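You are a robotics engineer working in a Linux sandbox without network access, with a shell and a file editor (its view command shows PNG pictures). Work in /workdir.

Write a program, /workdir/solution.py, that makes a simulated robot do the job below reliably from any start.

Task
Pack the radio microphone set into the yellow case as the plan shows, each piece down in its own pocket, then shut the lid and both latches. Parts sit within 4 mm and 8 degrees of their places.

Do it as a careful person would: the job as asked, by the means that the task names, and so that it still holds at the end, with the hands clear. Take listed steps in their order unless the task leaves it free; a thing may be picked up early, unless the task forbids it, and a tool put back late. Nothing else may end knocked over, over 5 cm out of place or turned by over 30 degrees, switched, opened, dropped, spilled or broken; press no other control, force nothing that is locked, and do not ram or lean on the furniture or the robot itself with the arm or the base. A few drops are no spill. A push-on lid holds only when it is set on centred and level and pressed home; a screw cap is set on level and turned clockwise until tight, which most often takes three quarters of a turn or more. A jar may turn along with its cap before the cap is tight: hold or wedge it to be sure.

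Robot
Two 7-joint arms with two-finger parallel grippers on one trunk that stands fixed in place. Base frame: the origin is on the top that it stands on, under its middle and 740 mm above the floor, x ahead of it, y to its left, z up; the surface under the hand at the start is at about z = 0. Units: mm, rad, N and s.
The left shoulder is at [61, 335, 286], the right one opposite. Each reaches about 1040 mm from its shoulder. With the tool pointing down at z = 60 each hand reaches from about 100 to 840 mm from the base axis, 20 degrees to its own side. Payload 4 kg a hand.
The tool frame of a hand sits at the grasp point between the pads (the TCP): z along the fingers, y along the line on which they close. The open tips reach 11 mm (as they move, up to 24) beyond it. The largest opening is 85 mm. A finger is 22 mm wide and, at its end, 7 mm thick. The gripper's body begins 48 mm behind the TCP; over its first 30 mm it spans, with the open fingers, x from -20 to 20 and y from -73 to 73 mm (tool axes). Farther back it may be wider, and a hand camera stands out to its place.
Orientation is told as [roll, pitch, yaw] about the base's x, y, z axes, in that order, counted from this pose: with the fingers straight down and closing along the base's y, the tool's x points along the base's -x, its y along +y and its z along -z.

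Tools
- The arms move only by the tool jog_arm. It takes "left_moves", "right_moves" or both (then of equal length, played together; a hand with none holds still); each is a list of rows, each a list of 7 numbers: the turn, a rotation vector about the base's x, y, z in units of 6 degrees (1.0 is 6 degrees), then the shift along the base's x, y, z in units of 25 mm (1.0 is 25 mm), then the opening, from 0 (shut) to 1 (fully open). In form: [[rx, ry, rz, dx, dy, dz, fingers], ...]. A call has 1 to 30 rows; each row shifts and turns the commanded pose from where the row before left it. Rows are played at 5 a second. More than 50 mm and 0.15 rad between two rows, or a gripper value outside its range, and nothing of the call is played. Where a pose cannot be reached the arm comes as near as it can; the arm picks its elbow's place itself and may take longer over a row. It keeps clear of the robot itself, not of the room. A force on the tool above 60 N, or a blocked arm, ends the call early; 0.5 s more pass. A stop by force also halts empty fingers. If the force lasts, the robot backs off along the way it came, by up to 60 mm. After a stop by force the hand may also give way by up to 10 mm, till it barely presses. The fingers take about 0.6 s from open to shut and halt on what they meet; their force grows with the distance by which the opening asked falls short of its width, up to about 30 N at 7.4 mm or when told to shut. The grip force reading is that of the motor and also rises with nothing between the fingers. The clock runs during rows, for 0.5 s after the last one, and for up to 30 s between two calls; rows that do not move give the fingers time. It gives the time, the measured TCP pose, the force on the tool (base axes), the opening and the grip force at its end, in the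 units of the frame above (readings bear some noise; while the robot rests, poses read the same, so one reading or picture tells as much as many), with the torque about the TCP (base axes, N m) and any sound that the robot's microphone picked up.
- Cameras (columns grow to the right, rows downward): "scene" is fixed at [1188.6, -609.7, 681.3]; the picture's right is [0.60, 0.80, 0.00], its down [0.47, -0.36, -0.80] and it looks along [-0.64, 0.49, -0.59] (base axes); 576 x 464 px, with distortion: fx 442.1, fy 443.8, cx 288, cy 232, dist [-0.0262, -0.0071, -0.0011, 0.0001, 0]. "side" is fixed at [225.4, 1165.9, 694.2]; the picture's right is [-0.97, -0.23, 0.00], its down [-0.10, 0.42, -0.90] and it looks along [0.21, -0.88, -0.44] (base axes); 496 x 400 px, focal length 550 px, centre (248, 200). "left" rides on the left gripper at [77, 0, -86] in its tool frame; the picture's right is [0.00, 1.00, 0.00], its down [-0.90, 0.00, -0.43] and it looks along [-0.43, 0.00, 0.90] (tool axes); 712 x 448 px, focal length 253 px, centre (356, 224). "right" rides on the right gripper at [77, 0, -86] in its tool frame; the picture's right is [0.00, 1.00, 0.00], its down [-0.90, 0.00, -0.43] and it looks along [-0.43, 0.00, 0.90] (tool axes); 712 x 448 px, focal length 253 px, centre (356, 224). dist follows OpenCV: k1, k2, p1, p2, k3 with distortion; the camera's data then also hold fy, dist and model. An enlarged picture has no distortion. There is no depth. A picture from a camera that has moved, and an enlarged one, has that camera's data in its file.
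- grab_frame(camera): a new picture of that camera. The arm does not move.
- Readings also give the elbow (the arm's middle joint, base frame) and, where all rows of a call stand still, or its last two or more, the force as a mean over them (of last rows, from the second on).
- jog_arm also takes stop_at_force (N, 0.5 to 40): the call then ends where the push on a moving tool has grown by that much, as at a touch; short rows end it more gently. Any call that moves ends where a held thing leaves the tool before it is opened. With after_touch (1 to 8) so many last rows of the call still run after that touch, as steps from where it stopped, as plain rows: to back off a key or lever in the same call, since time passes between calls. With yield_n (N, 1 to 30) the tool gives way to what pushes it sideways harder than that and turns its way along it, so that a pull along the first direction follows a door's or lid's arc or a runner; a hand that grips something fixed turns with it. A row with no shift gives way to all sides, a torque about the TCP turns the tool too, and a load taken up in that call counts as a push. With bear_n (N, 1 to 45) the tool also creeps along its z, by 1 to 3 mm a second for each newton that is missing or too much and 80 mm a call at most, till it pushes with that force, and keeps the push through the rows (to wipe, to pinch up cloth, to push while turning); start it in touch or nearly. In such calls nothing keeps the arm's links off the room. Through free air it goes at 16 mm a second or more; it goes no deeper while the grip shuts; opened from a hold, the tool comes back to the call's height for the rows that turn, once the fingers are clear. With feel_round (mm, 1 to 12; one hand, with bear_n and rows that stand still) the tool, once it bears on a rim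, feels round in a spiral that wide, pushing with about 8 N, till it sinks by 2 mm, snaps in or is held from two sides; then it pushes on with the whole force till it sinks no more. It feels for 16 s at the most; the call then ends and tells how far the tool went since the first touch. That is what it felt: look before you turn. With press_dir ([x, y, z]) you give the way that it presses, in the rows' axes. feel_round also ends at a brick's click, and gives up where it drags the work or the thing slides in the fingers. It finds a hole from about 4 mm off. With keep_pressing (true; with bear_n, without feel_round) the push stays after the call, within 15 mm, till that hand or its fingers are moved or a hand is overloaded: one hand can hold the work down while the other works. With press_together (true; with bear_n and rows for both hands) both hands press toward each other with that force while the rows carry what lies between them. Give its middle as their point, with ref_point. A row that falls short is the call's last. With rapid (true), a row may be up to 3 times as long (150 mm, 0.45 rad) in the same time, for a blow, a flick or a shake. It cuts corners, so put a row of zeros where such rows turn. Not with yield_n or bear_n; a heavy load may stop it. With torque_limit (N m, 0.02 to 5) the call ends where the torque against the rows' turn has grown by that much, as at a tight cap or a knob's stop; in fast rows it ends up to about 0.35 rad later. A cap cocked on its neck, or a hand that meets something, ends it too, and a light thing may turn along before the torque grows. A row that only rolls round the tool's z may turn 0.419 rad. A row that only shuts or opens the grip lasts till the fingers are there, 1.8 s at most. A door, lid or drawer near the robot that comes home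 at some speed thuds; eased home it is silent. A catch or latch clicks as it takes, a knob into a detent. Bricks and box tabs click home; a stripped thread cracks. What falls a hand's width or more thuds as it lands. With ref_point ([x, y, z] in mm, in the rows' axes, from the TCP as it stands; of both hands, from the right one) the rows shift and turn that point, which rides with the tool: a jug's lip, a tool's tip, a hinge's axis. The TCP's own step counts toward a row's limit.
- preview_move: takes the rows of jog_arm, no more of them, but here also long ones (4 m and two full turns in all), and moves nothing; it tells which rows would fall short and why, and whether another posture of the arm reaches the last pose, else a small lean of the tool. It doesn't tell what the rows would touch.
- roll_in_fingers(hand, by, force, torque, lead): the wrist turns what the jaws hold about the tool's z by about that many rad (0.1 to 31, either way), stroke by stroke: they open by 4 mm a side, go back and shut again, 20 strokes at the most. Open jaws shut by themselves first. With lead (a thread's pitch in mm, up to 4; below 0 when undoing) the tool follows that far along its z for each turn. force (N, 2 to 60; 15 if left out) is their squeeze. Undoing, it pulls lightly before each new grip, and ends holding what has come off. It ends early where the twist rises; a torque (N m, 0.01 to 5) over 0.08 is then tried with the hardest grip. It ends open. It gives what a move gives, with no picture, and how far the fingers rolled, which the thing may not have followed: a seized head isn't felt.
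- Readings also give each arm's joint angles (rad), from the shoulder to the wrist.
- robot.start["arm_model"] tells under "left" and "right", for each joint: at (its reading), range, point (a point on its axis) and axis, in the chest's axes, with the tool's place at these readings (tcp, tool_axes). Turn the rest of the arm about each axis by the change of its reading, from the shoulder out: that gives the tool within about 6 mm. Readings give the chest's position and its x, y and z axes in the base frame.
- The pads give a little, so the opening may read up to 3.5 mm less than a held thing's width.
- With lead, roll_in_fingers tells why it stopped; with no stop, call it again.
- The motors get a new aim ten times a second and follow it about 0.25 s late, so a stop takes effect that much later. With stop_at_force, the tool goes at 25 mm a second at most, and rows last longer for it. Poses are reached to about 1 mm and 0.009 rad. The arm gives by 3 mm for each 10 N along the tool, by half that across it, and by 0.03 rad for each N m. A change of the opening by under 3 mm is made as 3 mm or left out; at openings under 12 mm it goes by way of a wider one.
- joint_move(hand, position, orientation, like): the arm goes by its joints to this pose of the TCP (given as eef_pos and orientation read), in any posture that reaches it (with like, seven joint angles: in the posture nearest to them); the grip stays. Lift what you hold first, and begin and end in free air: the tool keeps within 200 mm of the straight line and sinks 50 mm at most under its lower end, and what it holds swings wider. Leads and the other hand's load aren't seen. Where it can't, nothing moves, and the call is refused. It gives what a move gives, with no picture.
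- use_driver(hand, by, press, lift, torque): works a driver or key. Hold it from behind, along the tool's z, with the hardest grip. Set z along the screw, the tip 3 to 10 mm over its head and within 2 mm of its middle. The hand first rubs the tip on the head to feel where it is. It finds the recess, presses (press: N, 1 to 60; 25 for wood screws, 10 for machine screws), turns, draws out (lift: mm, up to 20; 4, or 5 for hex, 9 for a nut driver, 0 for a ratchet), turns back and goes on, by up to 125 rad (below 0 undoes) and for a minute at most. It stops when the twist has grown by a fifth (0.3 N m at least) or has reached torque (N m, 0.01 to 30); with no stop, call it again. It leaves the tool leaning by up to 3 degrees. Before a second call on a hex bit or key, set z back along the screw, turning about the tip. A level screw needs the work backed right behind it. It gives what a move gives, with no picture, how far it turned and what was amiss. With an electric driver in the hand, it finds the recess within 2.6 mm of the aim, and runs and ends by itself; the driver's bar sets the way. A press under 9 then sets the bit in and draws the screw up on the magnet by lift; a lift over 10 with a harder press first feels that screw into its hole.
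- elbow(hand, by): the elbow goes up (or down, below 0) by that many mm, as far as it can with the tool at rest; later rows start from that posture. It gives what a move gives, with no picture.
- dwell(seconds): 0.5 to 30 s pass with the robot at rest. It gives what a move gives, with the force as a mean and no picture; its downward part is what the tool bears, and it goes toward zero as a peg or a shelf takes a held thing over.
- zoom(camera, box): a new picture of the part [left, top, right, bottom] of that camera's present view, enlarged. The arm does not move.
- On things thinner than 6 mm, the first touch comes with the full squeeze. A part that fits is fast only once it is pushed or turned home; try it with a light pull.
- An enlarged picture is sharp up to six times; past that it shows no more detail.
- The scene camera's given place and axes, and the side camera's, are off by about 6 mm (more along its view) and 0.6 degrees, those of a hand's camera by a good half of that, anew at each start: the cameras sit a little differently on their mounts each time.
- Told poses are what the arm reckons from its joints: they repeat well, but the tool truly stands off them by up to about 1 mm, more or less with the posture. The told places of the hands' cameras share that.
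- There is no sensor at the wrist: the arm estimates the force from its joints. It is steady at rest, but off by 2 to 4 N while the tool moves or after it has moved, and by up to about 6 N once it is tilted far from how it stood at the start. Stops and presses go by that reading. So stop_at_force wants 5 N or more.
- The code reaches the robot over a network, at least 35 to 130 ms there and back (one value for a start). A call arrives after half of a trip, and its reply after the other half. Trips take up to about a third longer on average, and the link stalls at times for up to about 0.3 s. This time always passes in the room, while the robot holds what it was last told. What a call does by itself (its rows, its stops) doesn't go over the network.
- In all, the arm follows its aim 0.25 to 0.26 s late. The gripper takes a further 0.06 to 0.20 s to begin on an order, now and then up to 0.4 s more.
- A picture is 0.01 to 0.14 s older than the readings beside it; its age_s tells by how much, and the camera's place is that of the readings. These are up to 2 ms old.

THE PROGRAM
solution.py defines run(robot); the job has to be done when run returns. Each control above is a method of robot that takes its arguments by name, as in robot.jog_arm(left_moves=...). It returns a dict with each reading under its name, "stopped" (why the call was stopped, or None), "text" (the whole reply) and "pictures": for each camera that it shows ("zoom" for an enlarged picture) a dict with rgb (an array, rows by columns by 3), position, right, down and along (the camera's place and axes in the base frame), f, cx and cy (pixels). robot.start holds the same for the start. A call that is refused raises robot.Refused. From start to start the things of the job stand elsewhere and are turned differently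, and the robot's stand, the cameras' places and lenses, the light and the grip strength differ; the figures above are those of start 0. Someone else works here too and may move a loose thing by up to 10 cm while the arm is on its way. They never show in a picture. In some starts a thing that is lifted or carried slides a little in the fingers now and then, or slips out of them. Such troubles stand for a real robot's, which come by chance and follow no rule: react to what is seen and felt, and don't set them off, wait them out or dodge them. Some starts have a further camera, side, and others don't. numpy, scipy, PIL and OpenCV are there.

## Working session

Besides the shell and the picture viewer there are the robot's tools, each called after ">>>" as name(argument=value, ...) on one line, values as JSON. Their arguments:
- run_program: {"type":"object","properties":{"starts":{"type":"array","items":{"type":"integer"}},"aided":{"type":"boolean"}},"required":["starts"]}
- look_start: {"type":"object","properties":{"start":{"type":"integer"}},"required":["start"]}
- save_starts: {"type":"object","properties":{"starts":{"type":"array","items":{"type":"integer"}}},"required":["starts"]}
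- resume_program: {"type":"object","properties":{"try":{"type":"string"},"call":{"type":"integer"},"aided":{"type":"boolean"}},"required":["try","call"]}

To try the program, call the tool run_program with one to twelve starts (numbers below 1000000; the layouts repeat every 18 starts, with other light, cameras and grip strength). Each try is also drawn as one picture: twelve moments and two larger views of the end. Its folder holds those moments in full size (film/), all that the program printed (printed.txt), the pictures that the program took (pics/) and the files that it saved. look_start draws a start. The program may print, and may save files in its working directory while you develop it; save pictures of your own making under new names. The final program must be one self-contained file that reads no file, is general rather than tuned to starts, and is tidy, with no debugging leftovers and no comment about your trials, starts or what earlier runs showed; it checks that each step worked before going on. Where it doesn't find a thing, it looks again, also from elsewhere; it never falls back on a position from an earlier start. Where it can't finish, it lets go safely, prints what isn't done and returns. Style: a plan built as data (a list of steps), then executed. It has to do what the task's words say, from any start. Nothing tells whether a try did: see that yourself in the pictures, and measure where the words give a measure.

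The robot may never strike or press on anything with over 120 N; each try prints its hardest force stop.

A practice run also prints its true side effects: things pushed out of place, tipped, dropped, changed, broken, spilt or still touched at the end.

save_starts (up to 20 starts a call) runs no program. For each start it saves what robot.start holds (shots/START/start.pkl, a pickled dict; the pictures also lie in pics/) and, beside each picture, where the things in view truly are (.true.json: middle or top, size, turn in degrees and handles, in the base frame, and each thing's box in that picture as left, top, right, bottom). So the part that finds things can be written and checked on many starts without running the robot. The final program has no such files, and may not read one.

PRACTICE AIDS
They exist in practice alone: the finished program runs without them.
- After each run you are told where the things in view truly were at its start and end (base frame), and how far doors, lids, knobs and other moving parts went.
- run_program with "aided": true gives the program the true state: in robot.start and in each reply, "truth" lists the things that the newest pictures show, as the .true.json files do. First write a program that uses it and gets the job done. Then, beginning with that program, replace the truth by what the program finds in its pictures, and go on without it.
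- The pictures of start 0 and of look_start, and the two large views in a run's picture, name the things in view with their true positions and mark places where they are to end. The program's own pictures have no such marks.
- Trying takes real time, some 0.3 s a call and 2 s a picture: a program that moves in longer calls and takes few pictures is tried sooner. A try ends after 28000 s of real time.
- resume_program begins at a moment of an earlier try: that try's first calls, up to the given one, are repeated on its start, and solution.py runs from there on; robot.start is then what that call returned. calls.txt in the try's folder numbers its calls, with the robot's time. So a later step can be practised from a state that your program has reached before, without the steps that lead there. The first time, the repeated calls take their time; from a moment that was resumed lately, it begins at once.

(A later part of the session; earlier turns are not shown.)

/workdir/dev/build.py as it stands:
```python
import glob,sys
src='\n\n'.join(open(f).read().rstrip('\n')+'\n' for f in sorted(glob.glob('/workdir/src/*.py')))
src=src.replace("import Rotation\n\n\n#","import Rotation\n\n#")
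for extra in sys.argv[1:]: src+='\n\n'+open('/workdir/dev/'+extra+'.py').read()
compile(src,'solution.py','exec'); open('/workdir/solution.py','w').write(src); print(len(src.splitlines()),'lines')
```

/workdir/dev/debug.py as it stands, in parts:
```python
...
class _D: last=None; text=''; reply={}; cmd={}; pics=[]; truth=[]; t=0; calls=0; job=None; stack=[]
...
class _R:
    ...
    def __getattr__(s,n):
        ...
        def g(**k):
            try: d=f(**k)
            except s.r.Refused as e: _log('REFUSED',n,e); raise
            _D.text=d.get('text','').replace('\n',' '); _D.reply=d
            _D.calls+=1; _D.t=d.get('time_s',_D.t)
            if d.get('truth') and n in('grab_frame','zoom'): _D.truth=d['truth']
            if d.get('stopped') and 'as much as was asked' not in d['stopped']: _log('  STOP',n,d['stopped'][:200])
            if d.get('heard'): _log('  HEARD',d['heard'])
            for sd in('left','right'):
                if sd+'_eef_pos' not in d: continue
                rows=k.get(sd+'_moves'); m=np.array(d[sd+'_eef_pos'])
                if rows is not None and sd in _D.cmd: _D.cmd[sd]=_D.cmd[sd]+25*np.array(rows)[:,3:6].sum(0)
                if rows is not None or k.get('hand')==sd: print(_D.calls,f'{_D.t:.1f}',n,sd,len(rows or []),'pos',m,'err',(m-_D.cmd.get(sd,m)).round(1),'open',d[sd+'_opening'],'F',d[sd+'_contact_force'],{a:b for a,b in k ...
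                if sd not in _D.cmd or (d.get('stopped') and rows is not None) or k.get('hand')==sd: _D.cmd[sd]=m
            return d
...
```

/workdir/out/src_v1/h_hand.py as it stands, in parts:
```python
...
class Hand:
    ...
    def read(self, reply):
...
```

>>> run_program(starts=[108,109,110,111,112,113,114,115,116,117,118,119])

```text
start 108: the program ran to its end; ended at 1328 s after 788 calls; force stops 0; side effects: none; picture: runs/026_start108/film.png
truly, at the start (base frame, mm): yellow case middle [400.0, -103.0, 31.0], turned 127.0 degrees; radio receiver middle [580.0, -452.0, 32.0], turned 132.0 degrees; mains adapter middle [127.0, 70.0, 28.0], turned 66.0 degrees; lapel tin middle [161.0, -148.0, 26.0], turned 93.0 degrees; red belt pack middle [420.0, 153.0, 33.0], turned 131.0 degrees; blue belt pack middle [654.0, -235.0, 33.0], turned 28.0 degrees; spare cell middle [858.0, -301.0, 29.0], turned 42.0 degrees; spare cell middle [286.0, 151.0, 29.0], turned 6.0 degrees; windshield middle [531.0, -335.0, 30.0], turned -28.0 degrees; windshield middle [234.0, 108.0, 30.0], turned 117.0 degrees; red vocal microphone middle [748.0, -190.0, 19.0], turned -42.0 degrees; blue vocal microphone middle [309.0, 256.0, 19.0], turned 135.0 degrees; packing plan middle [452.0, -555.0, 133.0], turned 135.0 degrees; yellow case right latch middle [476.0, 78.0, 23.0], turned to 70.0 degrees (shut 0.0, open 70.0); yellow case lid middle [254.0, -213.0, 183.0], turned to 100.0 degrees (shut 0.0, open 100.0); yellow case left latch middle [595.0, -82.0, 23.0], turned to 70.0 degrees (shut 0.0, open 70.0)
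truly, at the end (base frame, mm): yellow case middle [400.0, -103.0, 31.0], turned 127.0 degrees; radio receiver middle [384.0, -209.0, 58.0], turned 127.0 degrees; mains adapter middle [312.0, -112.0, 54.0], turned 126.0 degrees; lapel tin middle [268.0, -52.0, 52.0], turned 127.0 degrees; red belt pack middle [448.0, -206.0, 59.0], turned 127.0 degrees; blue belt pack middle [401.0, -144.0, 59.0], turned 127.0 degrees; spare cell middle [359.0, -83.0, 55.0], turned 127.0 degrees; spare cell middle [318.0, -31.0, 55.0], turned 127.0 degrees; windshield middle [538.0, -147.0, 56.0], turned 97.0 degrees; windshield middle [353.0, 9.0, 56.0], turned -118.0 degrees; red vocal microphone middle [448.0, -118.0, 54.0], turned -53.0 degrees; blue vocal microphone middle [443.0, -22.0, 54.0], turned 126.0 degrees; packing plan middle [452.0, -555.0, 133.0], turned 135.0 degrees
truly, parts that move: yellow case right latch turns from 0 (shut) to 70 (open) degrees: 70 at the start, 0 to 70 on the way, 0 at the end; yellow case lid turns from 0 (shut) to 100 (open) degrees: 100 at the start, 0 to 100 on the way, -0 at the end; yellow case left latch turns from 0 (shut) to 70 (open) degrees: 70 at the start, 0 to 70 on the way, 0 at the end
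fill the receiver pocket if that is easy: the case is not where it was
The set is packed, and the lid and both latches are shut.

start 109: the program ran to its end; ended at 1418 s after 843 calls; force stops 0; side effects: none; picture: runs/026_start109/film.png
truly, at the start (base frame, mm): yellow case middle [459.0, -144.0, 31.0], turned 132.0 degrees; radio receiver middle [541.0, -444.0, 32.0], turned -43.0 degrees; mains adapter middle [240.0, 15.0, 28.0], turned -59.0 degrees; lapel tin middle [175.0, 194.0, 26.0], turned 147.0 degrees; red belt pack middle [302.0, 86.0, 33.0], turned 1.0 degrees; blue belt pack middle [629.0, -288.0, 33.0], turned -89.0 degrees; spare cell middle [700.0, -467.0, 29.0], turned 150.0 degrees; spare cell middle [200.0, 117.0, 29.0], turned -102.0 degrees; windshield middle [730.0, -377.0, 30.0], turned -80.0 degrees; windshield middle [72.0, 93.0, 30.0], turned 131.0 degrees; red vocal microphone middle [808.0, -257.0, 19.0], turned -40.0 degrees; blue vocal microphone middle [353.0, 205.0, 19.0], turned 136.0 degrees; packing plan middle [433.0, -571.0, 133.0], turned 137.0 degrees; yellow case lid middle [324.0, -267.0, 183.0], turned to 100.0 degrees (shut 0.0, open 100.0); yellow case right latch middle [516.0, 44.0, 23.0], turned to 70.0 degrees (shut 0.0, open 70.0); yellow case left latch middle [651.0, -104.0, 23.0], turned to 70.0 degrees (shut 0.0, open 70.0)
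truly, at the end (base frame, mm): yellow case middle [459.0, -144.0, 31.0], turned 132.0 degrees; radio receiver middle [454.0, -251.0, 58.0], turned 132.0 degrees; mains adapter middle [372.0, -161.0, 54.0], turned 132.0 degrees; lapel tin middle [322.0, -106.0, 52.0], turned 132.0 degrees; red belt pack middle [518.0, -242.0, 59.0], turned 133.0 degrees; blue belt pack middle [466.0, -184.0, 59.0], turned 133.0 degrees; spare cell middle [414.0, -128.0, 55.0], turned 133.0 degrees; spare cell middle [370.0, -79.0, 55.0], turned 133.0 degrees; windshield middle [600.0, -175.0, 56.0], turned -68.0 degrees; windshield middle [401.0, -36.0, 56.0], turned 60.0 degrees; red vocal microphone middle [509.0, -154.0, 54.0], turned -48.0 degrees; blue vocal microphone middle [493.0, -58.0, 54.0], turned 132.0 degrees; packing plan middle [433.0, -571.0, 133.0], turned 137.0 degrees
truly, parts that move: yellow case lid turns from 0 (shut) to 100 (open) degrees: 100 at the start, -0 to 100 on the way, -0 at the end; yellow case right latch turns from 0 (shut) to 70 (open) degrees: 70 at the start, -0 to 70 on the way, 0 at the end; yellow case left latch turns from 0 (shut) to 70 (open) degrees: 70 at the start, -0 to 70 on the way, 0 at the end
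fill the right windshield pocket if that is easy: the fingers missed the windshield
park a hand: the left hand has no clear way
fill the left windshield pocket if that is easy: the right hand was stopped (stopped in row 2 (right hand): the held thing left the tool; the commanded pose is now the measured one)
free the right hand: the windshield has slipped out of the fingers
fill the left windshield pocket if that is easy: the right hand was stopped (stopped in row 3 (right hand): the held thing left the tool; the commanded pose is now the measured one)
free the right hand: the windshield has slipped out of the fingers
fill the left windshield pocket if that is easy: the right hand was stopped (stopped in row 3 (right hand): the held thing left the tool; the commanded pose is now the measured one)
The set is packed, and the lid and both latches are shut.

start 110: the program ran to its end; ended at 992 s after 626 calls; force stops 0; side effects: none; picture: runs/026_start110/film.png
truly, at the start (base frame, mm): yellow case middle [426.0, -107.0, 31.0], turned 134.0 degrees; radio receiver middle [579.0, -425.0, 32.0], turned 70.0 degrees; mains adapter middle [246.0, 64.0, 28.0], turned -48.0 degrees; lapel tin middle [-3.0, 176.0, 26.0], turned 136.0 degrees; red belt pack middle [93.0, 108.0, 33.0], turned 156.0 degrees; blue belt pack middle [643.0, -301.0, 33.0], turned 134.0 degrees; spare cell middle [515.0, -378.0, 29.0], turned 59.0 degrees; spare cell middle [316.0, 128.0, 29.0], turned -124.0 degrees; windshield middle [656.0, -221.0, 30.0], turned 107.0 degrees; windshield middle [150.0, 212.0, 30.0], turned 81.0 degrees; red vocal microphone middle [742.0, -204.0, 19.0], turned -47.0 degrees; blue vocal microphone middle [314.0, 251.0, 19.0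], turned 132.0 degrees; yellow case lid middle [295.0, -235.0, 183.0], turned to 100.0 degrees (shut 0.0, open 100.0); yellow case right latch middle [477.0, 82.0, 23.0], turned to 70.0 degrees (shut 0.0, open 70.0); packing plan middle [423.0, -542.0, 133.0], turned 135.0 degrees; yellow case left latch middle [617.0, -61.0, 23.0], turned to 70.0 degrees (shut 0.0, open 70.0)
truly, at the end (base frame, mm): yellow case middle [426.0, -108.0, 31.0], turned 134.0 degrees; radio receiver middle [424.0, -213.0, 58.0], turned 134.0 degrees; mains adapter middle [340.0, -127.0, 54.0], turned 134.0 degrees; lapel tin middle [288.0, -75.0, 52.0], turned 135.0 degrees; red belt pack middle [489.0, -203.0, 59.0], turned 134.0 degrees; blue belt pack middle [434.0, -149.0, 59.0], turned 134.0 degrees; spare cell middle [381.0, -93.0, 55.0], turned 135.0 degrees; spare cell middle [336.0, -46.0, 55.0], turned 134.0 degrees; windshield middle [568.0, -133.0, 56.0], turned -119.0 degrees; windshield middle [365.0, -2.0, 56.0], turned -64.0 degrees; red vocal microphone middle [475.0, -116.0, 54.0], turned -46.0 degrees; blue vocal microphone middle [457.0, -21.0, 54.0], turned 134.0 degrees; packing plan middle [423.0, -542.0, 133.0], turned 135.0 degrees
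truly, parts that move: yellow case lid turns from 0 (shut) to 100 (open) degrees: 100 at the start, -0 to 100 on the way, -0 at the end; yellow case right latch turns from 0 (shut) to 70 (open) degrees: 70 at the start, 0 to 70 on the way, 0 at the end; yellow case left latch turns from 0 (shut) to 70 (open) degrees: 70 at the start, -0 to 70 on the way, 0 at the end
The set is packed, and the lid and both latches are shut.

start 111: the program ran to its end; ended at 1484 s after 857 calls; force stops 0; side effects: none; picture: runs/026_start111/film.png
truly, at the start (base frame, mm): yellow case middle [396.0, -99.0, 31.0], turned 135.0 degrees; radio receiver middle [759.0, -381.0, 32.0], turned -180.0 degrees; lapel tin middle [249.0, 125.0, 26.0], turned 95.0 degrees; red belt pack middle [187.0, 76.0, 33.0], turned -73.0 degrees; blue belt pack middle [585.0, -221.0, 33.0], turned 81.0 degrees; spare cell middle [525.0, -293.0, 29.0], turned 94.0 degrees; spare cell middle [152.0, 263.0, 29.0], turned -71.0 degrees; windshield middle [686.0, -263.0, 30.0], turned 28.0 degrees; windshield middle [127.0, 127.0, 30.0], turned 5.0 degrees; red vocal microphone middle [760.0, -207.0, 19.0], turned -44.0 degrees; blue vocal microphone middle [318.0, 241.0, 19.0], turned 129.0 degrees; yellow case lid middle [267.0, -228.0, 183.0], turned to 100.0 degrees (shut 0.0, open 100.0); yellow case right latch middle [445.0, 91.0, 23.0], turned to 70.0 degrees (shut 0.0, open 70.0); packing plan middle [442.0, -516.0, 133.0], turned 134.0 degrees; yellow case left latch middle [586.0, -50.0, 23.0], turned to 70.0 degrees (shut 0.0, open 70.0)
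truly, at the end (base frame, mm): yellow case middle [396.0, -99.0, 31.0], turned 135.0 degrees; radio receiver middle [395.0, -206.0, 58.0], turned 135.0 degrees; mains adapter middle [310.0, -121.0, 54.0], turned 135.0 degrees; lapel tin middle [257.0, -70.0, 52.0], turned 136.0 degrees; red belt pack middle [460.0, -193.0, 59.0], turned 135.0 degrees; blue belt pack middle [404.0, -139.0, 59.0], turned 135.0 degrees; spare cell middle [304.0, -38.0, 55.0], turned 135.0 degrees; spare cell middle [351.0, -85.0, 55.0], turned 135.0 degrees; windshield middle [539.0, -122.0, 56.0], turned -102.0 degrees; windshield middle [334.0, 5.0, 56.0], turned 139.0 degrees; red vocal microphone middle [447.0, -106.0, 54.0], turned -45.0 degrees; blue vocal microphone middle [427.0, -11.0, 54.0], turned 135.0 degrees; packing plan middle [442.0, -516.0, 133.0], turned 134.0 degrees
truly, parts that move: yellow case lid turns from 0 (shut) to 100 (open) degrees: 100 at the start, -0 to 100 on the way, -0 at the end; yellow case right latch turns from 0 (shut) to 70 (open) degrees: 70 at the start, -0 to 70 on the way, 0 at the end; yellow case left latch turns from 0 (shut) to 70 (open) degrees: 70 at the start, -0 to 70 on the way, 0 at the end
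fill the left windshield pocket if that is easy: the fingers missed the windshield
fill the adapter pocket: the fingers touched something at the mains adapter
park a hand: the left hand has no clear way
park a hand: the left hand has no clear way
The set is packed, and the lid and both latches are shut.

start 112: the program ran to its end; ended at 1652 s after 1224 calls; force stops 0; side effects: none; picture: runs/026_start112/film.png
truly, at the start (base frame, mm): yellow case middle [391.0, -94.0, 31.0], turned 134.0 degrees; radio receiver middle [643.0, -338.0, 32.0], turned 126.0 degrees; mains adapter middle [-40.0, 157.0, 28.0], turned -146.0 degrees; lapel tin middle [146.0, -9.0, 26.0], turned 7.0 degrees; red belt pack middle [234.0, 83.0, 33.0], turned 49.0 degrees; blue belt pack middle [736.0, -270.0, 33.0], turned 108.0 degrees; spare cell middle [636.0, -83.0, 29.0], turned -63.0 degrees; spare cell middle [100.0, 135.0, 29.0], turned 142.0 degrees; windshield middle [503.0, -358.0, 30.0], turned 1.0 degrees; windshield middle [176.0, 164.0, 30.0], turned -52.0 degrees; red vocal microphone middle [761.0, -183.0, 19.0], turned -45.0 degrees; blue vocal microphone middle [323.0, 233.0, 19.0], turned 132.0 degrees; yellow case lid middle [260.0, -221.0, 183.0], turned to 100.0 degrees (shut 0.0, open 100.0); yellow case right latch middle [442.0, 96.0, 23.0], turned to 70.0 degrees (shut 0.0, open 70.0); yellow case left latch middle [582.0, -47.0, 23.0], turned to 70.0 degrees (shut 0.0, open 70.0); packing plan middle [442.0, -584.0, 133.0], turned 137.0 degrees
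truly, at the end (base frame, mm): yellow case middle [391.0, -94.0, 31.0], turned 134.0 degrees; radio receiver middle [389.0, -200.0, 58.0], turned 134.0 degrees; mains adapter middle [303.0, -113.0, 54.0], turned 135.0 degrees; lapel tin middle [253.0, -60.0, 52.0], turned 135.0 degrees; red belt pack middle [453.0, -189.0, 59.0], turned 134.0 degrees; blue belt pack middle [399.0, -133.0, 59.0], turned 134.0 degrees; spare cell middle [344.0, -79.0, 55.0], turned 134.0 degrees; spare cell middle [300.0, -31.0, 55.0], turned 134.0 degrees; windshield middle [638.0, -211.0, 30.0], turned 165.0 degrees; windshield middle [322.0, 237.0, 30.0], turned -140.0 degrees; red vocal microphone middle [441.0, -102.0, 54.0], turned -46.0 degrees; blue vocal microphone middle [422.0, -6.0, 54.0], turned 134.0 degrees; packing plan middle [442.0, -584.0, 133.0], turned 137.0 degrees; yellow case lid middle [260.0, -221.0, 183.0], turned to 100.0 degrees (shut 0.0, open 100.0)
truly, parts that move: yellow case lid turns from 0 (shut) to 100 (open) degrees: 100 at the start, 100 to 100 on the way, 100 at the end; yellow case right latch turns from 0 (shut) to 70 (open) degrees: 70 at the start, 70 to 70 on the way, 70 at the end; yellow case left latch turns from 0 (shut) to 70 (open) degrees: 70 at the start, 70 to 70 on the way, 70 at the end
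ndshield
free the left hand: there is no place for the windshield
recover: the windshield cannot be set down
free the left hand: there is no place for the windshield
free the left hand: there is no place for the windshield
free the left hand: there is no place for the windshield
check the pockets: the windshield cannot be set down
free the left hand: there is no place for the windshield
free the left hand: there is no place for the windshield
free the left hand: there is no place for the windshield
recover: the windshield cannot be set down
free the left hand: there is no place for the windshield
free the left hand: there is no place for the windshield
free the left hand: there is no place for the windshield
check the pockets: the windshield cannot be set down
free the left hand: there is no place for the windshield
free the left hand: there is no place for the windshield
free the left hand: there is no place for the windshield
recover: the windshield cannot be set down
free the left hand: there is no place for the windshield
free the left hand: there is no place for the windshield
free the left hand: there is no place for the windshield
check the pockets: the windshield cannot be set down
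free the left hand: there is no place for the windshield
free the left hand: there is no place for the windshield
free the left hand: there is no place for the windshield
recover: the windshield cannot be set down
free the left hand: there is no place for the windshield
free the left hand: there is no place for the windshield
free the left hand: there is no place for the windshield
check the pockets: the windshield cannot be set down
free the left hand: there is no place for the windshield
free the left hand: there is no place for the windshield
free the left hand: there is no place for the windshield
recover: the windshield cannot be set down
free the left hand: there is no place for the windshield
free the left hand: there is no place for the windshield
free the left hand: there is no place for the windshield
check the pockets: the windshield cannot be set down
free the left hand: there is no place for the windshield
free the left hand: there is no place for the windshield
free the left hand: there is no place for the windshield
recover: the windshield cannot be set down
Not done: could not check the pockets; the right windshield pocket is not filled; the left windshield pocket is not filled; the lid is not shut; the left latch is not shut; the right latch is not shut

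start 113: the program ran to its end; ended at 1134 s after 706 calls; force stops 0; side effects: none; picture: runs/026_start113/film.png
truly, at the start (base frame, mm): yellow case middle [431.0, -134.0, 31.0], turned 135.0 degrees; radio receiver middle [582.0, -405.0, 32.0], turned 77.0 degrees; mains adapter middle [186.0, -42.0, 28.0], turned -126.0 degrees; lapel tin middle [108.0, 47.0, 26.0], turned 3.0 degrees; red belt pack middle [229.0, 24.0, 33.0], turned 126.0 degrees; blue belt pack middle [800.0, -347.0, 33.0], turned 26.0 degrees; spare cell middle [645.0, -246.0, 29.0], turned 64.0 degrees; spare cell middle [438.0, 117.0, 29.0], turned -118.0 degrees; windshield middle [564.0, -28.0, 30.0], turned 125.0 degrees; windshield middle [231.0, 205.0, 30.0], turned -134.0 degrees; red vocal microphone middle [793.0, -235.0, 19.0], turned -47.0 degrees; blue vocal microphone middle [330.0, 211.0, 19.0], turned 137.0 degrees; yellow case lid middle [302.0, -263.0, 183.0], turned to 100.0 degrees (shut 0.0, open 100.0); yellow case right latch middle [480.0, 56.0, 23.0], turned to 70.0 degrees (shut 0.0, open 70.0); yellow case left latch middle [622.0, -85.0, 23.0], turned to 70.0 degrees (shut 0.0, open 70.0); packing plan middle [460.0, -635.0, 133.0], turned 138.0 degrees
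truly, at the end (base frame, mm): yellow case middle [431.0, -134.0, 31.0], turned 135.0 degrees; radio receiver middle [431.0, -241.0, 58.0], turned 135.0 degrees; mains adapter middle [345.0, -155.0, 54.0], turned 135.0 degrees; lapel tin middle [292.0, -103.0, 52.0], turned 135.0 degrees; red belt pack middle [495.0, -228.0, 59.0], turned 135.0 degrees; blue belt pack middle [439.0, -175.0, 59.0], turned 135.0 degrees; spare cell middle [385.0, -119.0, 55.0], turned 135.0 degrees; spare cell middle [340.0, -74.0, 55.0], turned 135.0 degrees; windshield middle [369.0, -30.0, 56.0], turned -157.0 degrees; windshield middle [574.0, -158.0, 56.0], turned -90.0 degrees; red vocal microphone middle [480.0, -142.0, 54.0], turned -45.0 degrees; blue vocal microphone middle [462.0, -46.0, 54.0], turned 135.0 degrees; packing plan middle [460.0, -635.0, 133.0], turned 138.0 degrees
truly, parts that move: yellow case lid turns from 0 (shut) to 100 (open) degrees: 100 at the start, -0 to 100 on the way, -0 at the end; yellow case right latch turns from 0 (shut) to 70 (open) degrees: 70 at the start, 0 to 70 on the way, 0 at the end; yellow case left latch turns from 0 (shut) to 70 (open) degrees: 70 at the start, -0 to 70 on the way, 0 at the end
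fill the right windshield pocket if that is easy: the fingers missed the windshield
park a hand: the right hand has no clear way
park a hand: the right hand has no clear way
The set is packed, and the lid and both latches are shut.

start 114: the program ran to its end; ended at 1359 s after 831 calls; force stops 0; side effects: none; picture: runs/026_start114/film.png
truly, at the start (base frame, mm): yellow case middle [403.0, -83.0, 31.0], turned 134.0 degrees; radio receiver middle [543.0, -378.0, 32.0], turned -63.0 degrees; mains adapter middle [161.0, 3.0, 28.0], turned 37.0 degrees; lapel tin middle [169.0, 146.0, 26.0], turned -73.0 degrees; red belt pack middle [97.0, -38.0, 33.0], turned 120.0 degrees; blue belt pack middle [656.0, -349.0, 33.0], turned -147.0 degrees; spare cell middle [719.0, -383.0, 29.0], turned -169.0 degrees; spare cell middle [256.0, 186.0, 29.0], turned -60.0 degrees; windshield middle [679.0, -438.0, 30.0], turned -70.0 degrees; windshield middle [267.0, 84.0, 30.0], turned 32.0 degrees; red vocal microphone middle [713.0, -180.0, 19.0], turned -60.0 degrees; blue vocal microphone middle [291.0, 249.0, 19.0], turned 139.0 degrees; yellow case lid middle [271.0, -209.0, 183.0], turned to 100.0 degrees (shut 0.0, open 100.0); yellow case right latch middle [456.0, 107.0, 23.0], turned to 70.0 degrees (shut 0.0, open 70.0); yellow case left latch middle [594.0, -38.0, 23.0], turned to 70.0 degrees (shut 0.0, open 70.0); packing plan middle [492.0, -564.0, 133.0], turned 132.0 degrees
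truly, at the end (base frame, mm): yellow case middle [403.0, -83.0, 31.0], turned 134.0 degrees; radio receiver middle [401.0, -190.0, 58.0], turned 134.0 degrees; mains adapter middle [316.0, -102.0, 54.0], turned 134.0 degrees; lapel tin middle [265.0, -49.0, 52.0], turned 134.0 degrees; red belt pack middle [464.0, -179.0, 59.0], turned 134.0 degrees; blue belt pack middle [410.0, -123.0, 59.0], turned 134.0 degrees; spare cell middle [357.0, -67.0, 55.0], turned 134.0 degrees; spare cell middle [312.0, -20.0, 55.0], turned 134.0 degrees; windshield middle [545.0, -109.0, 56.0], turned 60.0 degrees; windshield middle [342.0, 23.0, 56.0], turned -104.0 degrees; red vocal microphone middle [453.0, -91.0, 54.0], turned -46.0 degrees; blue vocal microphone middle [435.0, 5.0, 54.0], turned 134.0 degrees; packing plan middle [492.0, -564.0, 133.0], turned 132.0 degrees
truly, parts that move: yellow case lid turns from 0 (shut) to 100 (open) degrees: 100 at the start, -0 to 100 on the way, -0 at the end; yellow case right latch turns from 0 (shut) to 70 (open) degrees: 70 at the start, -0 to 70 on the way, 0 at the end; yellow case left latch turns from 0 (shut) to 70 (open) degrees: 70 at the start, 0 to 70 on the way, 0 at the end
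fill the receiver pocket if that is easy: the receiver does not sit in the receiver pocket
park a hand: the left hand has no clear way
park a hand: the left hand has no clear way
The set is packed, and the lid and both latches are shut.

start 115: the program ran to its end; ended at 1441 s after 880 calls; force stops 0; side effects: none; picture: runs/026_start115/film.png
truly, at the start (base frame, mm): yellow case middle [408.0, -121.0, 31.0], turned 131.0 degrees; radio receiver middle [801.0, -468.0, 32.0], turned 146.0 degrees; mains adapter middle [132.0, 10.0, 28.0], turned -120.0 degrees; lapel tin middle [250.0, 53.0, 26.0], turned -118.0 degrees; blue belt pack middle [542.0, -372.0, 33.0], turned -168.0 degrees; spare cell middle [598.0, -403.0, 29.0], turned -139.0 degrees; windshield middle [613.0, -292.0, 30.0], turned -114.0 degrees; windshield middle [177.0, 128.0, 30.0], turned -109.0 degrees; red vocal microphone middle [726.0, -231.0, 19.0], turned -42.0 degrees; blue vocal microphone middle [262.0, 175.0, 19.0], turned 136.0 degrees; yellow case lid middle [271.0, -241.0, 183.0], turned to 100.0 degrees (shut 0.0, open 100.0); packing plan middle [418.0, -570.0, 133.0], turned 132.0 degrees; yellow case right latch middle [470.0, 66.0, 23.0], turned to 70.0 degrees (shut 0.0, open 70.0); yellow case left latch middle [601.0, -85.0, 23.0], turned to 70.0 degrees (shut 0.0, open 70.0)
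truly, at the end (base frame, mm): yellow case middle [408.0, -121.0, 31.0], turned 131.0 degrees; radio receiver middle [400.0, -229.0, 58.0], turned 131.0 degrees; mains adapter middle [320.0, -136.0, 54.0], turned 131.0 degrees; lapel tin middle [271.0, -80.0, 52.0], turned 137.0 degrees; blue belt pack middle [414.0, -161.0, 59.0], turned 131.0 degrees; spare cell middle [320.0, -55.0, 55.0], turned 131.0 degrees; windshield middle [549.0, -154.0, 56.0], turned 57.0 degrees; windshield middle [354.0, -14.0, 56.0], turned 117.0 degrees; red vocal microphone middle [458.0, -132.0, 54.0], turned -49.0 degrees; blue vocal microphone middle [445.0, -35.0, 54.0], turned 131.0 degrees; packing plan middle [418.0, -570.0, 133.0], turned 132.0 degrees
truly, parts that move: yellow case lid turns from 0 (shut) to 100 (open) degrees: 100 at the start, -0 to 100 on the way, -0 at the end; yellow case right latch turns from 0 (shut) to 70 (open) degrees: 70 at the start, 0 to 70 on the way, 0 at the end; yellow case left latch turns from 0 (shut) to 70 (open) degrees: 70 at the start, 0 to 70 on the way, 0 at the end
fill the left windshield pocket if that is easy: the right hand was stopped (stopped in row 1 (right hand): the held thing left the tool; the commanded pose is now the measured one)
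fill the inner cell pocket if that is easy: the fingers touched something at the spare cell
shut the lid: the case does not look shut
The set is packed, and the lid and both latches are shut.

start 116: the program ran to its end; ended at 1028 s after 682 calls; force stops 0; side effects: none; picture: runs/026_start116/film.png
truly, at the start (base frame, mm): yellow case middle [388.0, -81.0, 31.0], turned 140.0 degrees; radio receiver middle [543.0, -430.0, 32.0], turned -69.0 degrees; mains adapter middle [140.0, 116.0, 28.0], turned -152.0 degrees; lapel tin middle [300.0, 141.0, 26.0], turned 131.0 degrees; red belt pack middle [148.0, 239.0, 33.0], turned -149.0 degrees; blue belt pack middle [320.0, -365.0, 33.0], turned 60.0 degrees; spare cell middle [722.0, -265.0, 29.0], turned 35.0 degrees; spare cell middle [165.0, 9.0, 29.0], turned -114.0 degrees; windshield middle [636.0, -364.0, 30.0], turned -48.0 degrees; windshield middle [8.0, 192.0, 30.0], turned 158.0 degrees; red vocal microphone middle [748.0, -182.0, 19.0], turned -40.0 degrees; blue vocal microphone middle [279.0, 271.0, 19.0], turned 127.0 degrees; yellow case lid middle [271.0, -221.0, 183.0], turned to 100.0 degrees (shut 0.0, open 100.0); yellow case right latch middle [420.0, 113.0, 23.0], turned to 70.0 degrees (shut 0.0, open 70.0); yellow case left latch middle [574.0, -16.0, 23.0], turned to 70.0 degrees (shut 0.0, open 70.0)
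truly, at the end (base frame, mm): yellow case middle [388.0, -81.0, 31.0], turned 140.0 degrees; radio receiver middle [397.0, -187.0, 58.0], turned 139.0 degrees; mains adapter middle [304.0, -110.0, 54.0], turned 141.0 degrees; lapel tin middle [247.0, -62.0, 52.0], turned 141.0 degrees; red belt pack middle [460.0, -170.0, 59.0], turned 140.0 degrees; blue belt pack middle [400.0, -120.0, 59.0], turned 139.0 degrees; spare cell middle [342.0, -71.0, 55.0], turned 140.0 degrees; spare cell middle [291.0, -28.0, 55.0], turned 140.0 degrees; windshield middle [533.0, -92.0, 56.0], turned 178.0 degrees; windshield middle [318.0, 18.0, 56.0], turned -67.0 degrees; red vocal microphone middle [440.0, -84.0, 54.0], turned -40.0 degrees; blue vocal microphone middle [412.0, 10.0, 54.0], turned 140.0 degrees; packing plan middle [449.0, -604.0, 133.0], turned 131.0 degrees
truly, parts that move: yellow case lid turns from 0 (shut) to 100 (open) degrees: 100 at the start, -0 to 100 on the way, -0 at the end; yellow case right latch turns from 0 (shut) to 70 (open) degrees: 70 at the start, 0 to 70 on the way, 0 at the end; yellow case left latch turns from 0 (shut) to 70 (open) degrees: 70 at the start, 0 to 70 on the way, 0 at the end
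The set is packed, and the lid and both latches are shut.

start 117: the program ran to its end; ended at 1238 s after 764 calls; force stops 0; side effects: none; picture: runs/026_start117/film.png
truly, at the start (base frame, mm): yellow case middle [425.0, -91.0, 31.0], turned 138.0 degrees; radio receiver middle [472.0, -393.0, 32.0], turned 136.0 degrees; mains adapter middle [152.0, -43.0, 28.0], turned 53.0 degrees; lapel tin middle [241.0, 160.0, 26.0], turned -44.0 degrees; red belt pack middle [179.0, 299.0, 33.0], turned -177.0 degrees; blue belt pack middle [583.0, -382.0, 33.0], turned -74.0 degrees; spare cell middle [665.0, -320.0, 29.0], turned 59.0 degrees; spare cell middle [147.0, 58.0, 29.0], turned -55.0 degrees; windshield middle [647.0, -251.0, 30.0], turned 45.0 degrees; windshield middle [248.0, 37.0, 30.0], turned 79.0 degrees; red vocal microphone middle [784.0, -235.0, 19.0], turned -46.0 degrees; blue vocal microphone middle [317.0, 229.0, 19.0], turned 139.0 degrees; yellow case lid middle [302.0, -226.0, 183.0], turned to 100.0 degrees (shut 0.0, open 100.0); yellow case right latch middle [465.0, 101.0, 23.0], turned to 70.0 degrees (shut 0.0, open 70.0); yellow case left latch middle [613.0, -33.0, 23.0], turned to 70.0 degrees (shut 0.0, open 70.0); packing plan middle [430.0, -621.0, 133.0], turned 135.0 degrees
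truly, at the end (base frame, mm): yellow case middle [425.0, -91.0, 31.0], turned 138.0 degrees; radio receiver middle [429.0, -198.0, 58.0], turned 138.0 degrees; mains adapter middle [341.0, -117.0, 54.0], turned 138.0 degrees; lapel tin middle [285.0, -67.0, 52.0], turned 138.0 degrees; red belt pack middle [493.0, -183.0, 59.0], turned 138.0 degrees; blue belt pack middle [436.0, -131.0, 59.0], turned 138.0 degrees; spare cell middle [379.0, -79.0, 55.0], turned 138.0 degrees; spare cell middle [330.0, -35.0, 55.0], turned 138.0 degrees; windshield middle [569.0, -108.0, 56.0], turned 75.0 degrees; red vocal microphone middle [475.0, -97.0, 54.0], turned -42.0 degrees; blue vocal microphone middle [452.0, -2.0, 54.0], turned 137.0 degrees; packing plan middle [430.0, -621.0, 133.0], turned 135.0 degrees
truly, parts that move: yellow case lid turns from 0 (shut) to 100 (open) degrees: 100 at the start, -0 to 100 on the way, -0 at the end; yellow case right latch turns from 0 (shut) to 70 (open) degrees: 70 at the start, -0 to 70 on the way, 0 at the end; yellow case left latch turns from 0 (shut) to 70 (open) degrees: 70 at the start, 0 to 70 on the way, 0 at the end
fill the right windshield pocket if that is easy: the left hand was stopped (stopped in row 1 (left hand): the held thing left the tool; the commanded pose is now the measured one)
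fill the left windshield pocket if that is easy: the fingers missed the windshield
The set is packed, and the lid and both latches are shut.

start 118: the program ran to its end; ended at 1099 s after 669 calls; force stops 0; side effects: none; picture: runs/026_start118/film.png
truly, at the start (base frame, mm): yellow case middle [396.0, -99.0, 31.0], turned 135.0 degrees; radio receiver middle [511.0, -391.0, 32.0], turned -48.0 degrees; mains adapter middle [180.0, 186.0, 28.0], turned -45.0 degrees; lapel tin middle [81.0, -73.0, 26.0], turned 100.0 degrees; red belt pack middle [130.0, 128.0, 33.0], turned 109.0 degrees; blue belt pack middle [570.0, -19.0, 33.0], turned 30.0 degrees; spare cell middle [600.0, -186.0, 29.0], turned 110.0 degrees; spare cell middle [402.0, 129.0, 29.0], turned 53.0 degrees; windshield middle [674.0, -284.0, 30.0], turned -21.0 degrees; windshield middle [194.0, 39.0, 30.0], turned -100.0 degrees; red vocal microphone middle [736.0, -189.0, 19.0], turned -35.0 degrees; blue vocal microphone middle [293.0, 218.0, 19.0], turned 141.0 degrees; packing plan middle [436.0, -549.0, 133.0], turned 133.0 degrees; yellow case lid middle [267.0, -228.0, 183.0], turned to 100.0 degrees (shut 0.0, open 100.0); yellow case right latch middle [445.0, 91.0, 23.0], turned to 70.0 degrees (shut 0.0, open 70.0); yellow case left latch middle [586.0, -50.0, 23.0], turned to 70.0 degrees (shut 0.0, open 70.0)
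truly, at the end (base frame, mm): yellow case middle [396.0, -99.0, 31.0], turned 135.0 degrees; radio receiver middle [395.0, -204.0, 58.0], turned 135.0 degrees; mains adapter middle [309.0, -120.0, 54.0], turned 135.0 degrees; lapel tin middle [257.0, -67.0, 52.0], turned 144.0 degrees; red belt pack middle [458.0, -193.0, 59.0], turned 135.0 degrees; blue belt pack middle [405.0, -139.0, 59.0], turned 135.0 degrees; spare cell middle [350.0, -85.0, 55.0], turned 135.0 degrees; spare cell middle [304.0, -38.0, 55.0], turned 135.0 degrees; windshield middle [539.0, -122.0, 56.0], turned -154.0 degrees; windshield middle [334.0, 6.0, 56.0], turned 127.0 degrees; red vocal microphone middle [445.0, -108.0, 54.0], turned -45.0 degrees; blue vocal microphone middle [427.0, -12.0, 54.0], turned 135.0 degrees; packing plan middle [436.0, -549.0, 133.0], turned 133.0 degrees
truly, parts that move: yellow case lid turns from 0 (shut) to 100 (open) degrees: 100 at the start, -0 to 100 on the way, -0 at the end; yellow case right latch turns from 0 (shut) to 70 (open) degrees: 70 at the start, 0 to 70 on the way, 0 at the end; yellow case left latch turns from 0 (shut) to 70 (open) degrees: 70 at the start, 0 to 70 on the way, 0 at the end
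fill the rear microphone pocket if that is easy: the right hand was stopped (stopped in row 14 (right hand): the held thing left the tool; the commanded pose is now the measured one)
free the right hand: the red microphone has slipped out of the fingers
fill the receiver pocket if that is easy: not where it was: receiver
The set is packed, and the lid and both latches are shut.

start 119: the program ran to its end; ended at 1008 s after 633 calls; force stops 0; side effects: none; picture: runs/026_start119/film.png
truly, at the start (base frame, mm): yellow case middle [431.0, -134.0, 31.0], turned 135.0 degrees; radio receiver middle [599.0, -331.0, 32.0], turned -99.0 degrees; mains adapter middle [168.0, 62.0, 28.0], turned 127.0 degrees; lapel tin middle [125.0, 151.0, 26.0], turned -115.0 degrees; red belt pack middle [109.0, -187.0, 33.0], turned 122.0 degrees; blue belt pack middle [618.0, -483.0, 33.0], turned 70.0 degrees; spare cell middle [679.0, -436.0, 29.0], turned 34.0 degrees; spare cell middle [207.0, 287.0, 29.0], turned 147.0 degrees; windshield middle [775.0, -424.0, 30.0], turned -27.0 degrees; windshield middle [520.0, 15.0, 30.0], turned 119.0 degrees; red vocal microphone middle [783.0, -233.0, 19.0], turned -47.0 degrees; blue vocal microphone middle [296.0, 173.0, 19.0], turned 140.0 degrees; yellow case lid middle [302.0, -263.0, 183.0], turned to 100.0 degrees (shut 0.0, open 100.0); packing plan middle [445.0, -575.0, 133.0], turned 137.0 degrees; yellow case right latch middle [480.0, 56.0, 23.0], turned to 70.0 degrees (shut 0.0, open 70.0); yellow case left latch middle [622.0, -85.0, 23.0], turned to 70.0 degrees (shut 0.0, open 70.0)
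truly, at the end (base frame, mm): yellow case middle [431.0, -134.0, 31.0], turned 135.0 degrees; radio receiver middle [431.0, -241.0, 58.0], turned 135.0 degrees; mains adapter middle [345.0, -155.0, 54.0], turned 135.0 degrees; lapel tin middle [293.0, -102.0, 52.0], turned 133.0 degrees; red belt pack middle [495.0, -229.0, 59.0], turned 135.0 degrees; blue belt pack middle [440.0, -174.0, 59.0], turned 135.0 degrees; spare cell middle [386.0, -119.0, 55.0], turned 135.0 degrees; spare cell middle [339.0, -74.0, 55.0], turned 135.0 degrees; windshield middle [573.0, -158.0, 56.0], turned -165.0 degrees; windshield middle [370.0, -29.0, 56.0], turned -15.0 degrees; red vocal microphone middle [483.0, -140.0, 54.0], turned -45.0 degrees; blue vocal microphone middle [461.0, -46.0, 54.0], turned 135.0 degrees; packing plan middle [445.0, -575.0, 133.0], turned 137.0 degrees
truly, parts that move: yellow case lid turns from 0 (shut) to 100 (open) degrees: 100 at the start, -0 to 100 on the way, -0 at the end; yellow case right latch turns from 0 (shut) to 70 (open) degrees: 70 at the start, -0 to 70 on the way, 0 at the end; yellow case left latch turns from 0 (shut) to 70 (open) degrees: 70 at the start, -0 to 70 on the way, 0 at the end
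The set is packed, and the lid and both latches are shut.
```

```bash
cd /workdir && uniq runs/026_start112/printed.txt | head -24 | cut -c1-200; ls runs/026_start112 runs/026_start112/pics | head -20; sed -n '/"fingers"/p' dev/watches.py; python - <<'E'
s=open('/workdir/dev/debug.py').read()
if 'GRIP' not in s:
    s=s.replace("            for sd in('left','right'):\n","            for sd in('left','right'):\n                if _D.job and (h:=_D.job.hands[sd=='right']).grip<36 and h.grip>26 and sd+'_opening' in d: print(_D.calls,f'{_D.t:.1f} GRIP',n,sd,round(h.grip,1),d[sd+'_opening'],d[sd+'_gripper_force'],d[sd+'_eef_pos'],_D.stack[-1:],d.get('stopped'),file=_MV,flush=True)\n",1)
    open('/workdir/dev/debug.py','w').write(s)
E
python dev/build.py debug
```

```text
fill the right windshield pocket if that is easy: the left hand was stopped (stopped in row 2 (left hand): the held thing left the tool; the commanded pose is now the measured one)
free the left hand: the left hand was stopped (stopped in row 4 (left hand): the held thing left the tool; the commanded pose is now the measured one)
free the left hand: the windshield has slipped out of the fingers
fill the right windshield pocket if that is easy: the fingers missed the windshield
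fill the right windshield pocket if that is easy: the left hand was stopped (stopped in row 2 (left hand): the held thing left the tool; the commanded pose is now the measured one)
free the left hand: the left hand was stopped (stopped in row 3 (left hand): the held thing left the tool; the commanded pose is now the measured one)
free the left hand: the windshield has slipped out of the fingers
fill the right windshield pocket if that is easy: the left hand was stopped (stopped in row 3 (left hand): the held thing left the tool; the commanded pose is now the measured one)
fill the left windshield pocket if that is easy: the right hand was stopped (stopped in row 2 (right hand): the held thing left the tool; the commanded pose is now the measured one)
free the right hand: the right hand was stopped (stopped in row 2 (right hand): the held thing left the tool; the commanded pose is now the measured one)
free the right hand: the windshield has slipped out of the fingers
fill the left windshield pocket if that is easy: the right hand was stopped (stopped in row 3 (right hand): the held thing left the tool; the commanded pose is now the measured one)
free the right hand: the windshield has slipped out of the fingers
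fill the left windshield pocket if that is easy: the right hand was stopped (stopped in row 14 (right hand): the held thing left the tool; the commanded pose is now the measured one)
free the right hand: the windshield has slipped out of the fingers
fill the left windshield pocket if that is easy: not where it was: receiver
fill the receiver pocket if that is easy: not where it was: receiver
fill the right windshield pocket: the right hand was stopped (stopped in row 4 (right hand): the held thing left the tool; the commanded pose is now the measured one)
free the right hand: the windshield has slipped out of the fingers
fill the right windshield pocket: the left hand was stopped (stopped in row 3 (left hand): the held thing left the tool; the commanded pose is now the measured one)
free the left hand: there is no place for the windshield
recover: the windshield cannot be set down
free the left hand: there is no place for the windshield
fill the right windshield pocket: the windshield cannot be set down
runs/026_start112:
calls.txt
film
film.png
pics
printed.txt
solution.py

runs/026_start112/pics:
000_left.json
000_left.png
000_right.json
000_right.png
000_scene.json
000_scene.png
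000_side.json
000_side.png
013_scene.json
013_scene.png
014_side.json
2549 lines
```

View /workdir/runs/026_start112/film.png

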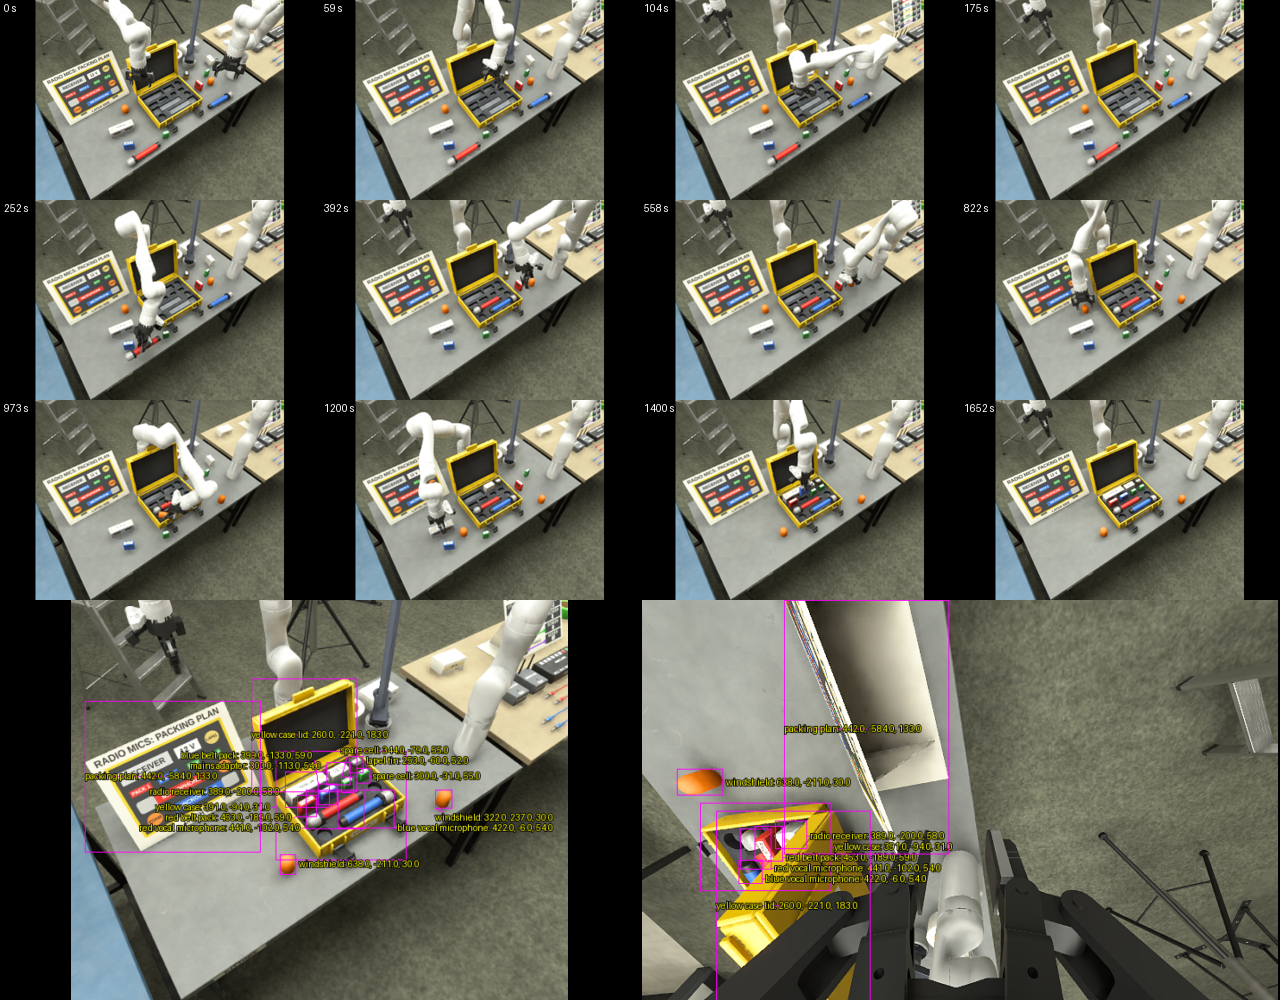

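```bash
cd /workdir; ls; ls src dev runs; wc -l src/*.py
```

```text
dev
out
pics
runs
shots
solution.py
src
start0
dev:
a1.py
a10.py
a11.py
a12.py
a13.py
a14.py
a15.py
a2.py
a3.py
a4.py
a5.py
a6.py
a7.py
a8.py
a9.py
base.py
brief.sh
build.py
c1.py
c2.py
c3.py
c4.py
c5.py
c6.py
debug.py
drops.py
e1.py
edit1.py
ex1.py
ex10.py
ex2.py
ex3.py
ex4.py
ex5.py
ex6.py
ex7.py
ex8.py
ex9.py
fake.py
h1.py
h2.py
h3.py
h4.py
h5.py
k1.py
kin0.py
l1.py
l2.py
l3.py
l4.py
lib.py
m1.py
m2.py
m3.py
m4.py
m5.py
m6.py
m7.py
m8.py
m9.py
mont.py
o1.py
o2.py
o3.py
o4.py
o5.py
only_survey.py
p1.py
p2.py
p3.py
r1.py
s1.py
s2.py
s3.py
s4.py
show.py
show2.py
show3.py
sub.py
summ.py
t1.py
t2.py
t3.py
t4.py
tools.py
v1.py
v2.py
v3.py
v4.py
v5.py
v6.py
v7.py
v8.py
vis.py
watches.py
x1.py
x2.py

runs:
002_start7
003_start4
004_start4
005_start4
006_start4
007_start0
008_start0
009_start0
010_start0
010_start12
011_start4
012_start4
013_start4
014_start4
015_start4
016_start4
017_start1
017_start2
018_start18
018_start19
018_start21
018_start25
018_start26
018_start31
019_start31
020_start18
021_start41
021_start46
021_start51
022_start36
022_start38
022_start39
022_start40
022_start42
022_start45
022_start47
022_start48
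022_start49
022_start50
022_start52
022_start53
023_start45
024_start0
024_start36
024_start45
024_start47
024_start48
024_start52
025_start38
025_start41
025_start46
025_start51
026_start108
026_start109
026_start110
026_start111
026_start112
026_start113
026_start114
026_start115
026_start116
026_start117
026_start118
026_start119

src:
0_head.py
a_geometry.py
b_things.py
c_arm.py
d_grasps.py
e_pictures.py
f_outlines.py
g_finding.py
h_hand.py
i_workplace.py
j_packing.py
k_closing.py
l_job.py
z_plan.py
     9 src/0_head.py
   183 src/a_geometry.py
   169 src/b_things.py
   206 src/c_arm.py
   181 src/d_grasps.py
   246 src/e_pictures.py
   176 src/f_outlines.py
   192 src/g_finding.py
   174 src/h_hand.py
   357 src/i_workplace.py
   213 src/j_packing.py
   168 src/k_closing.py
   124 src/l_job.py
    39 src/z_plan.py
  2437 total
```

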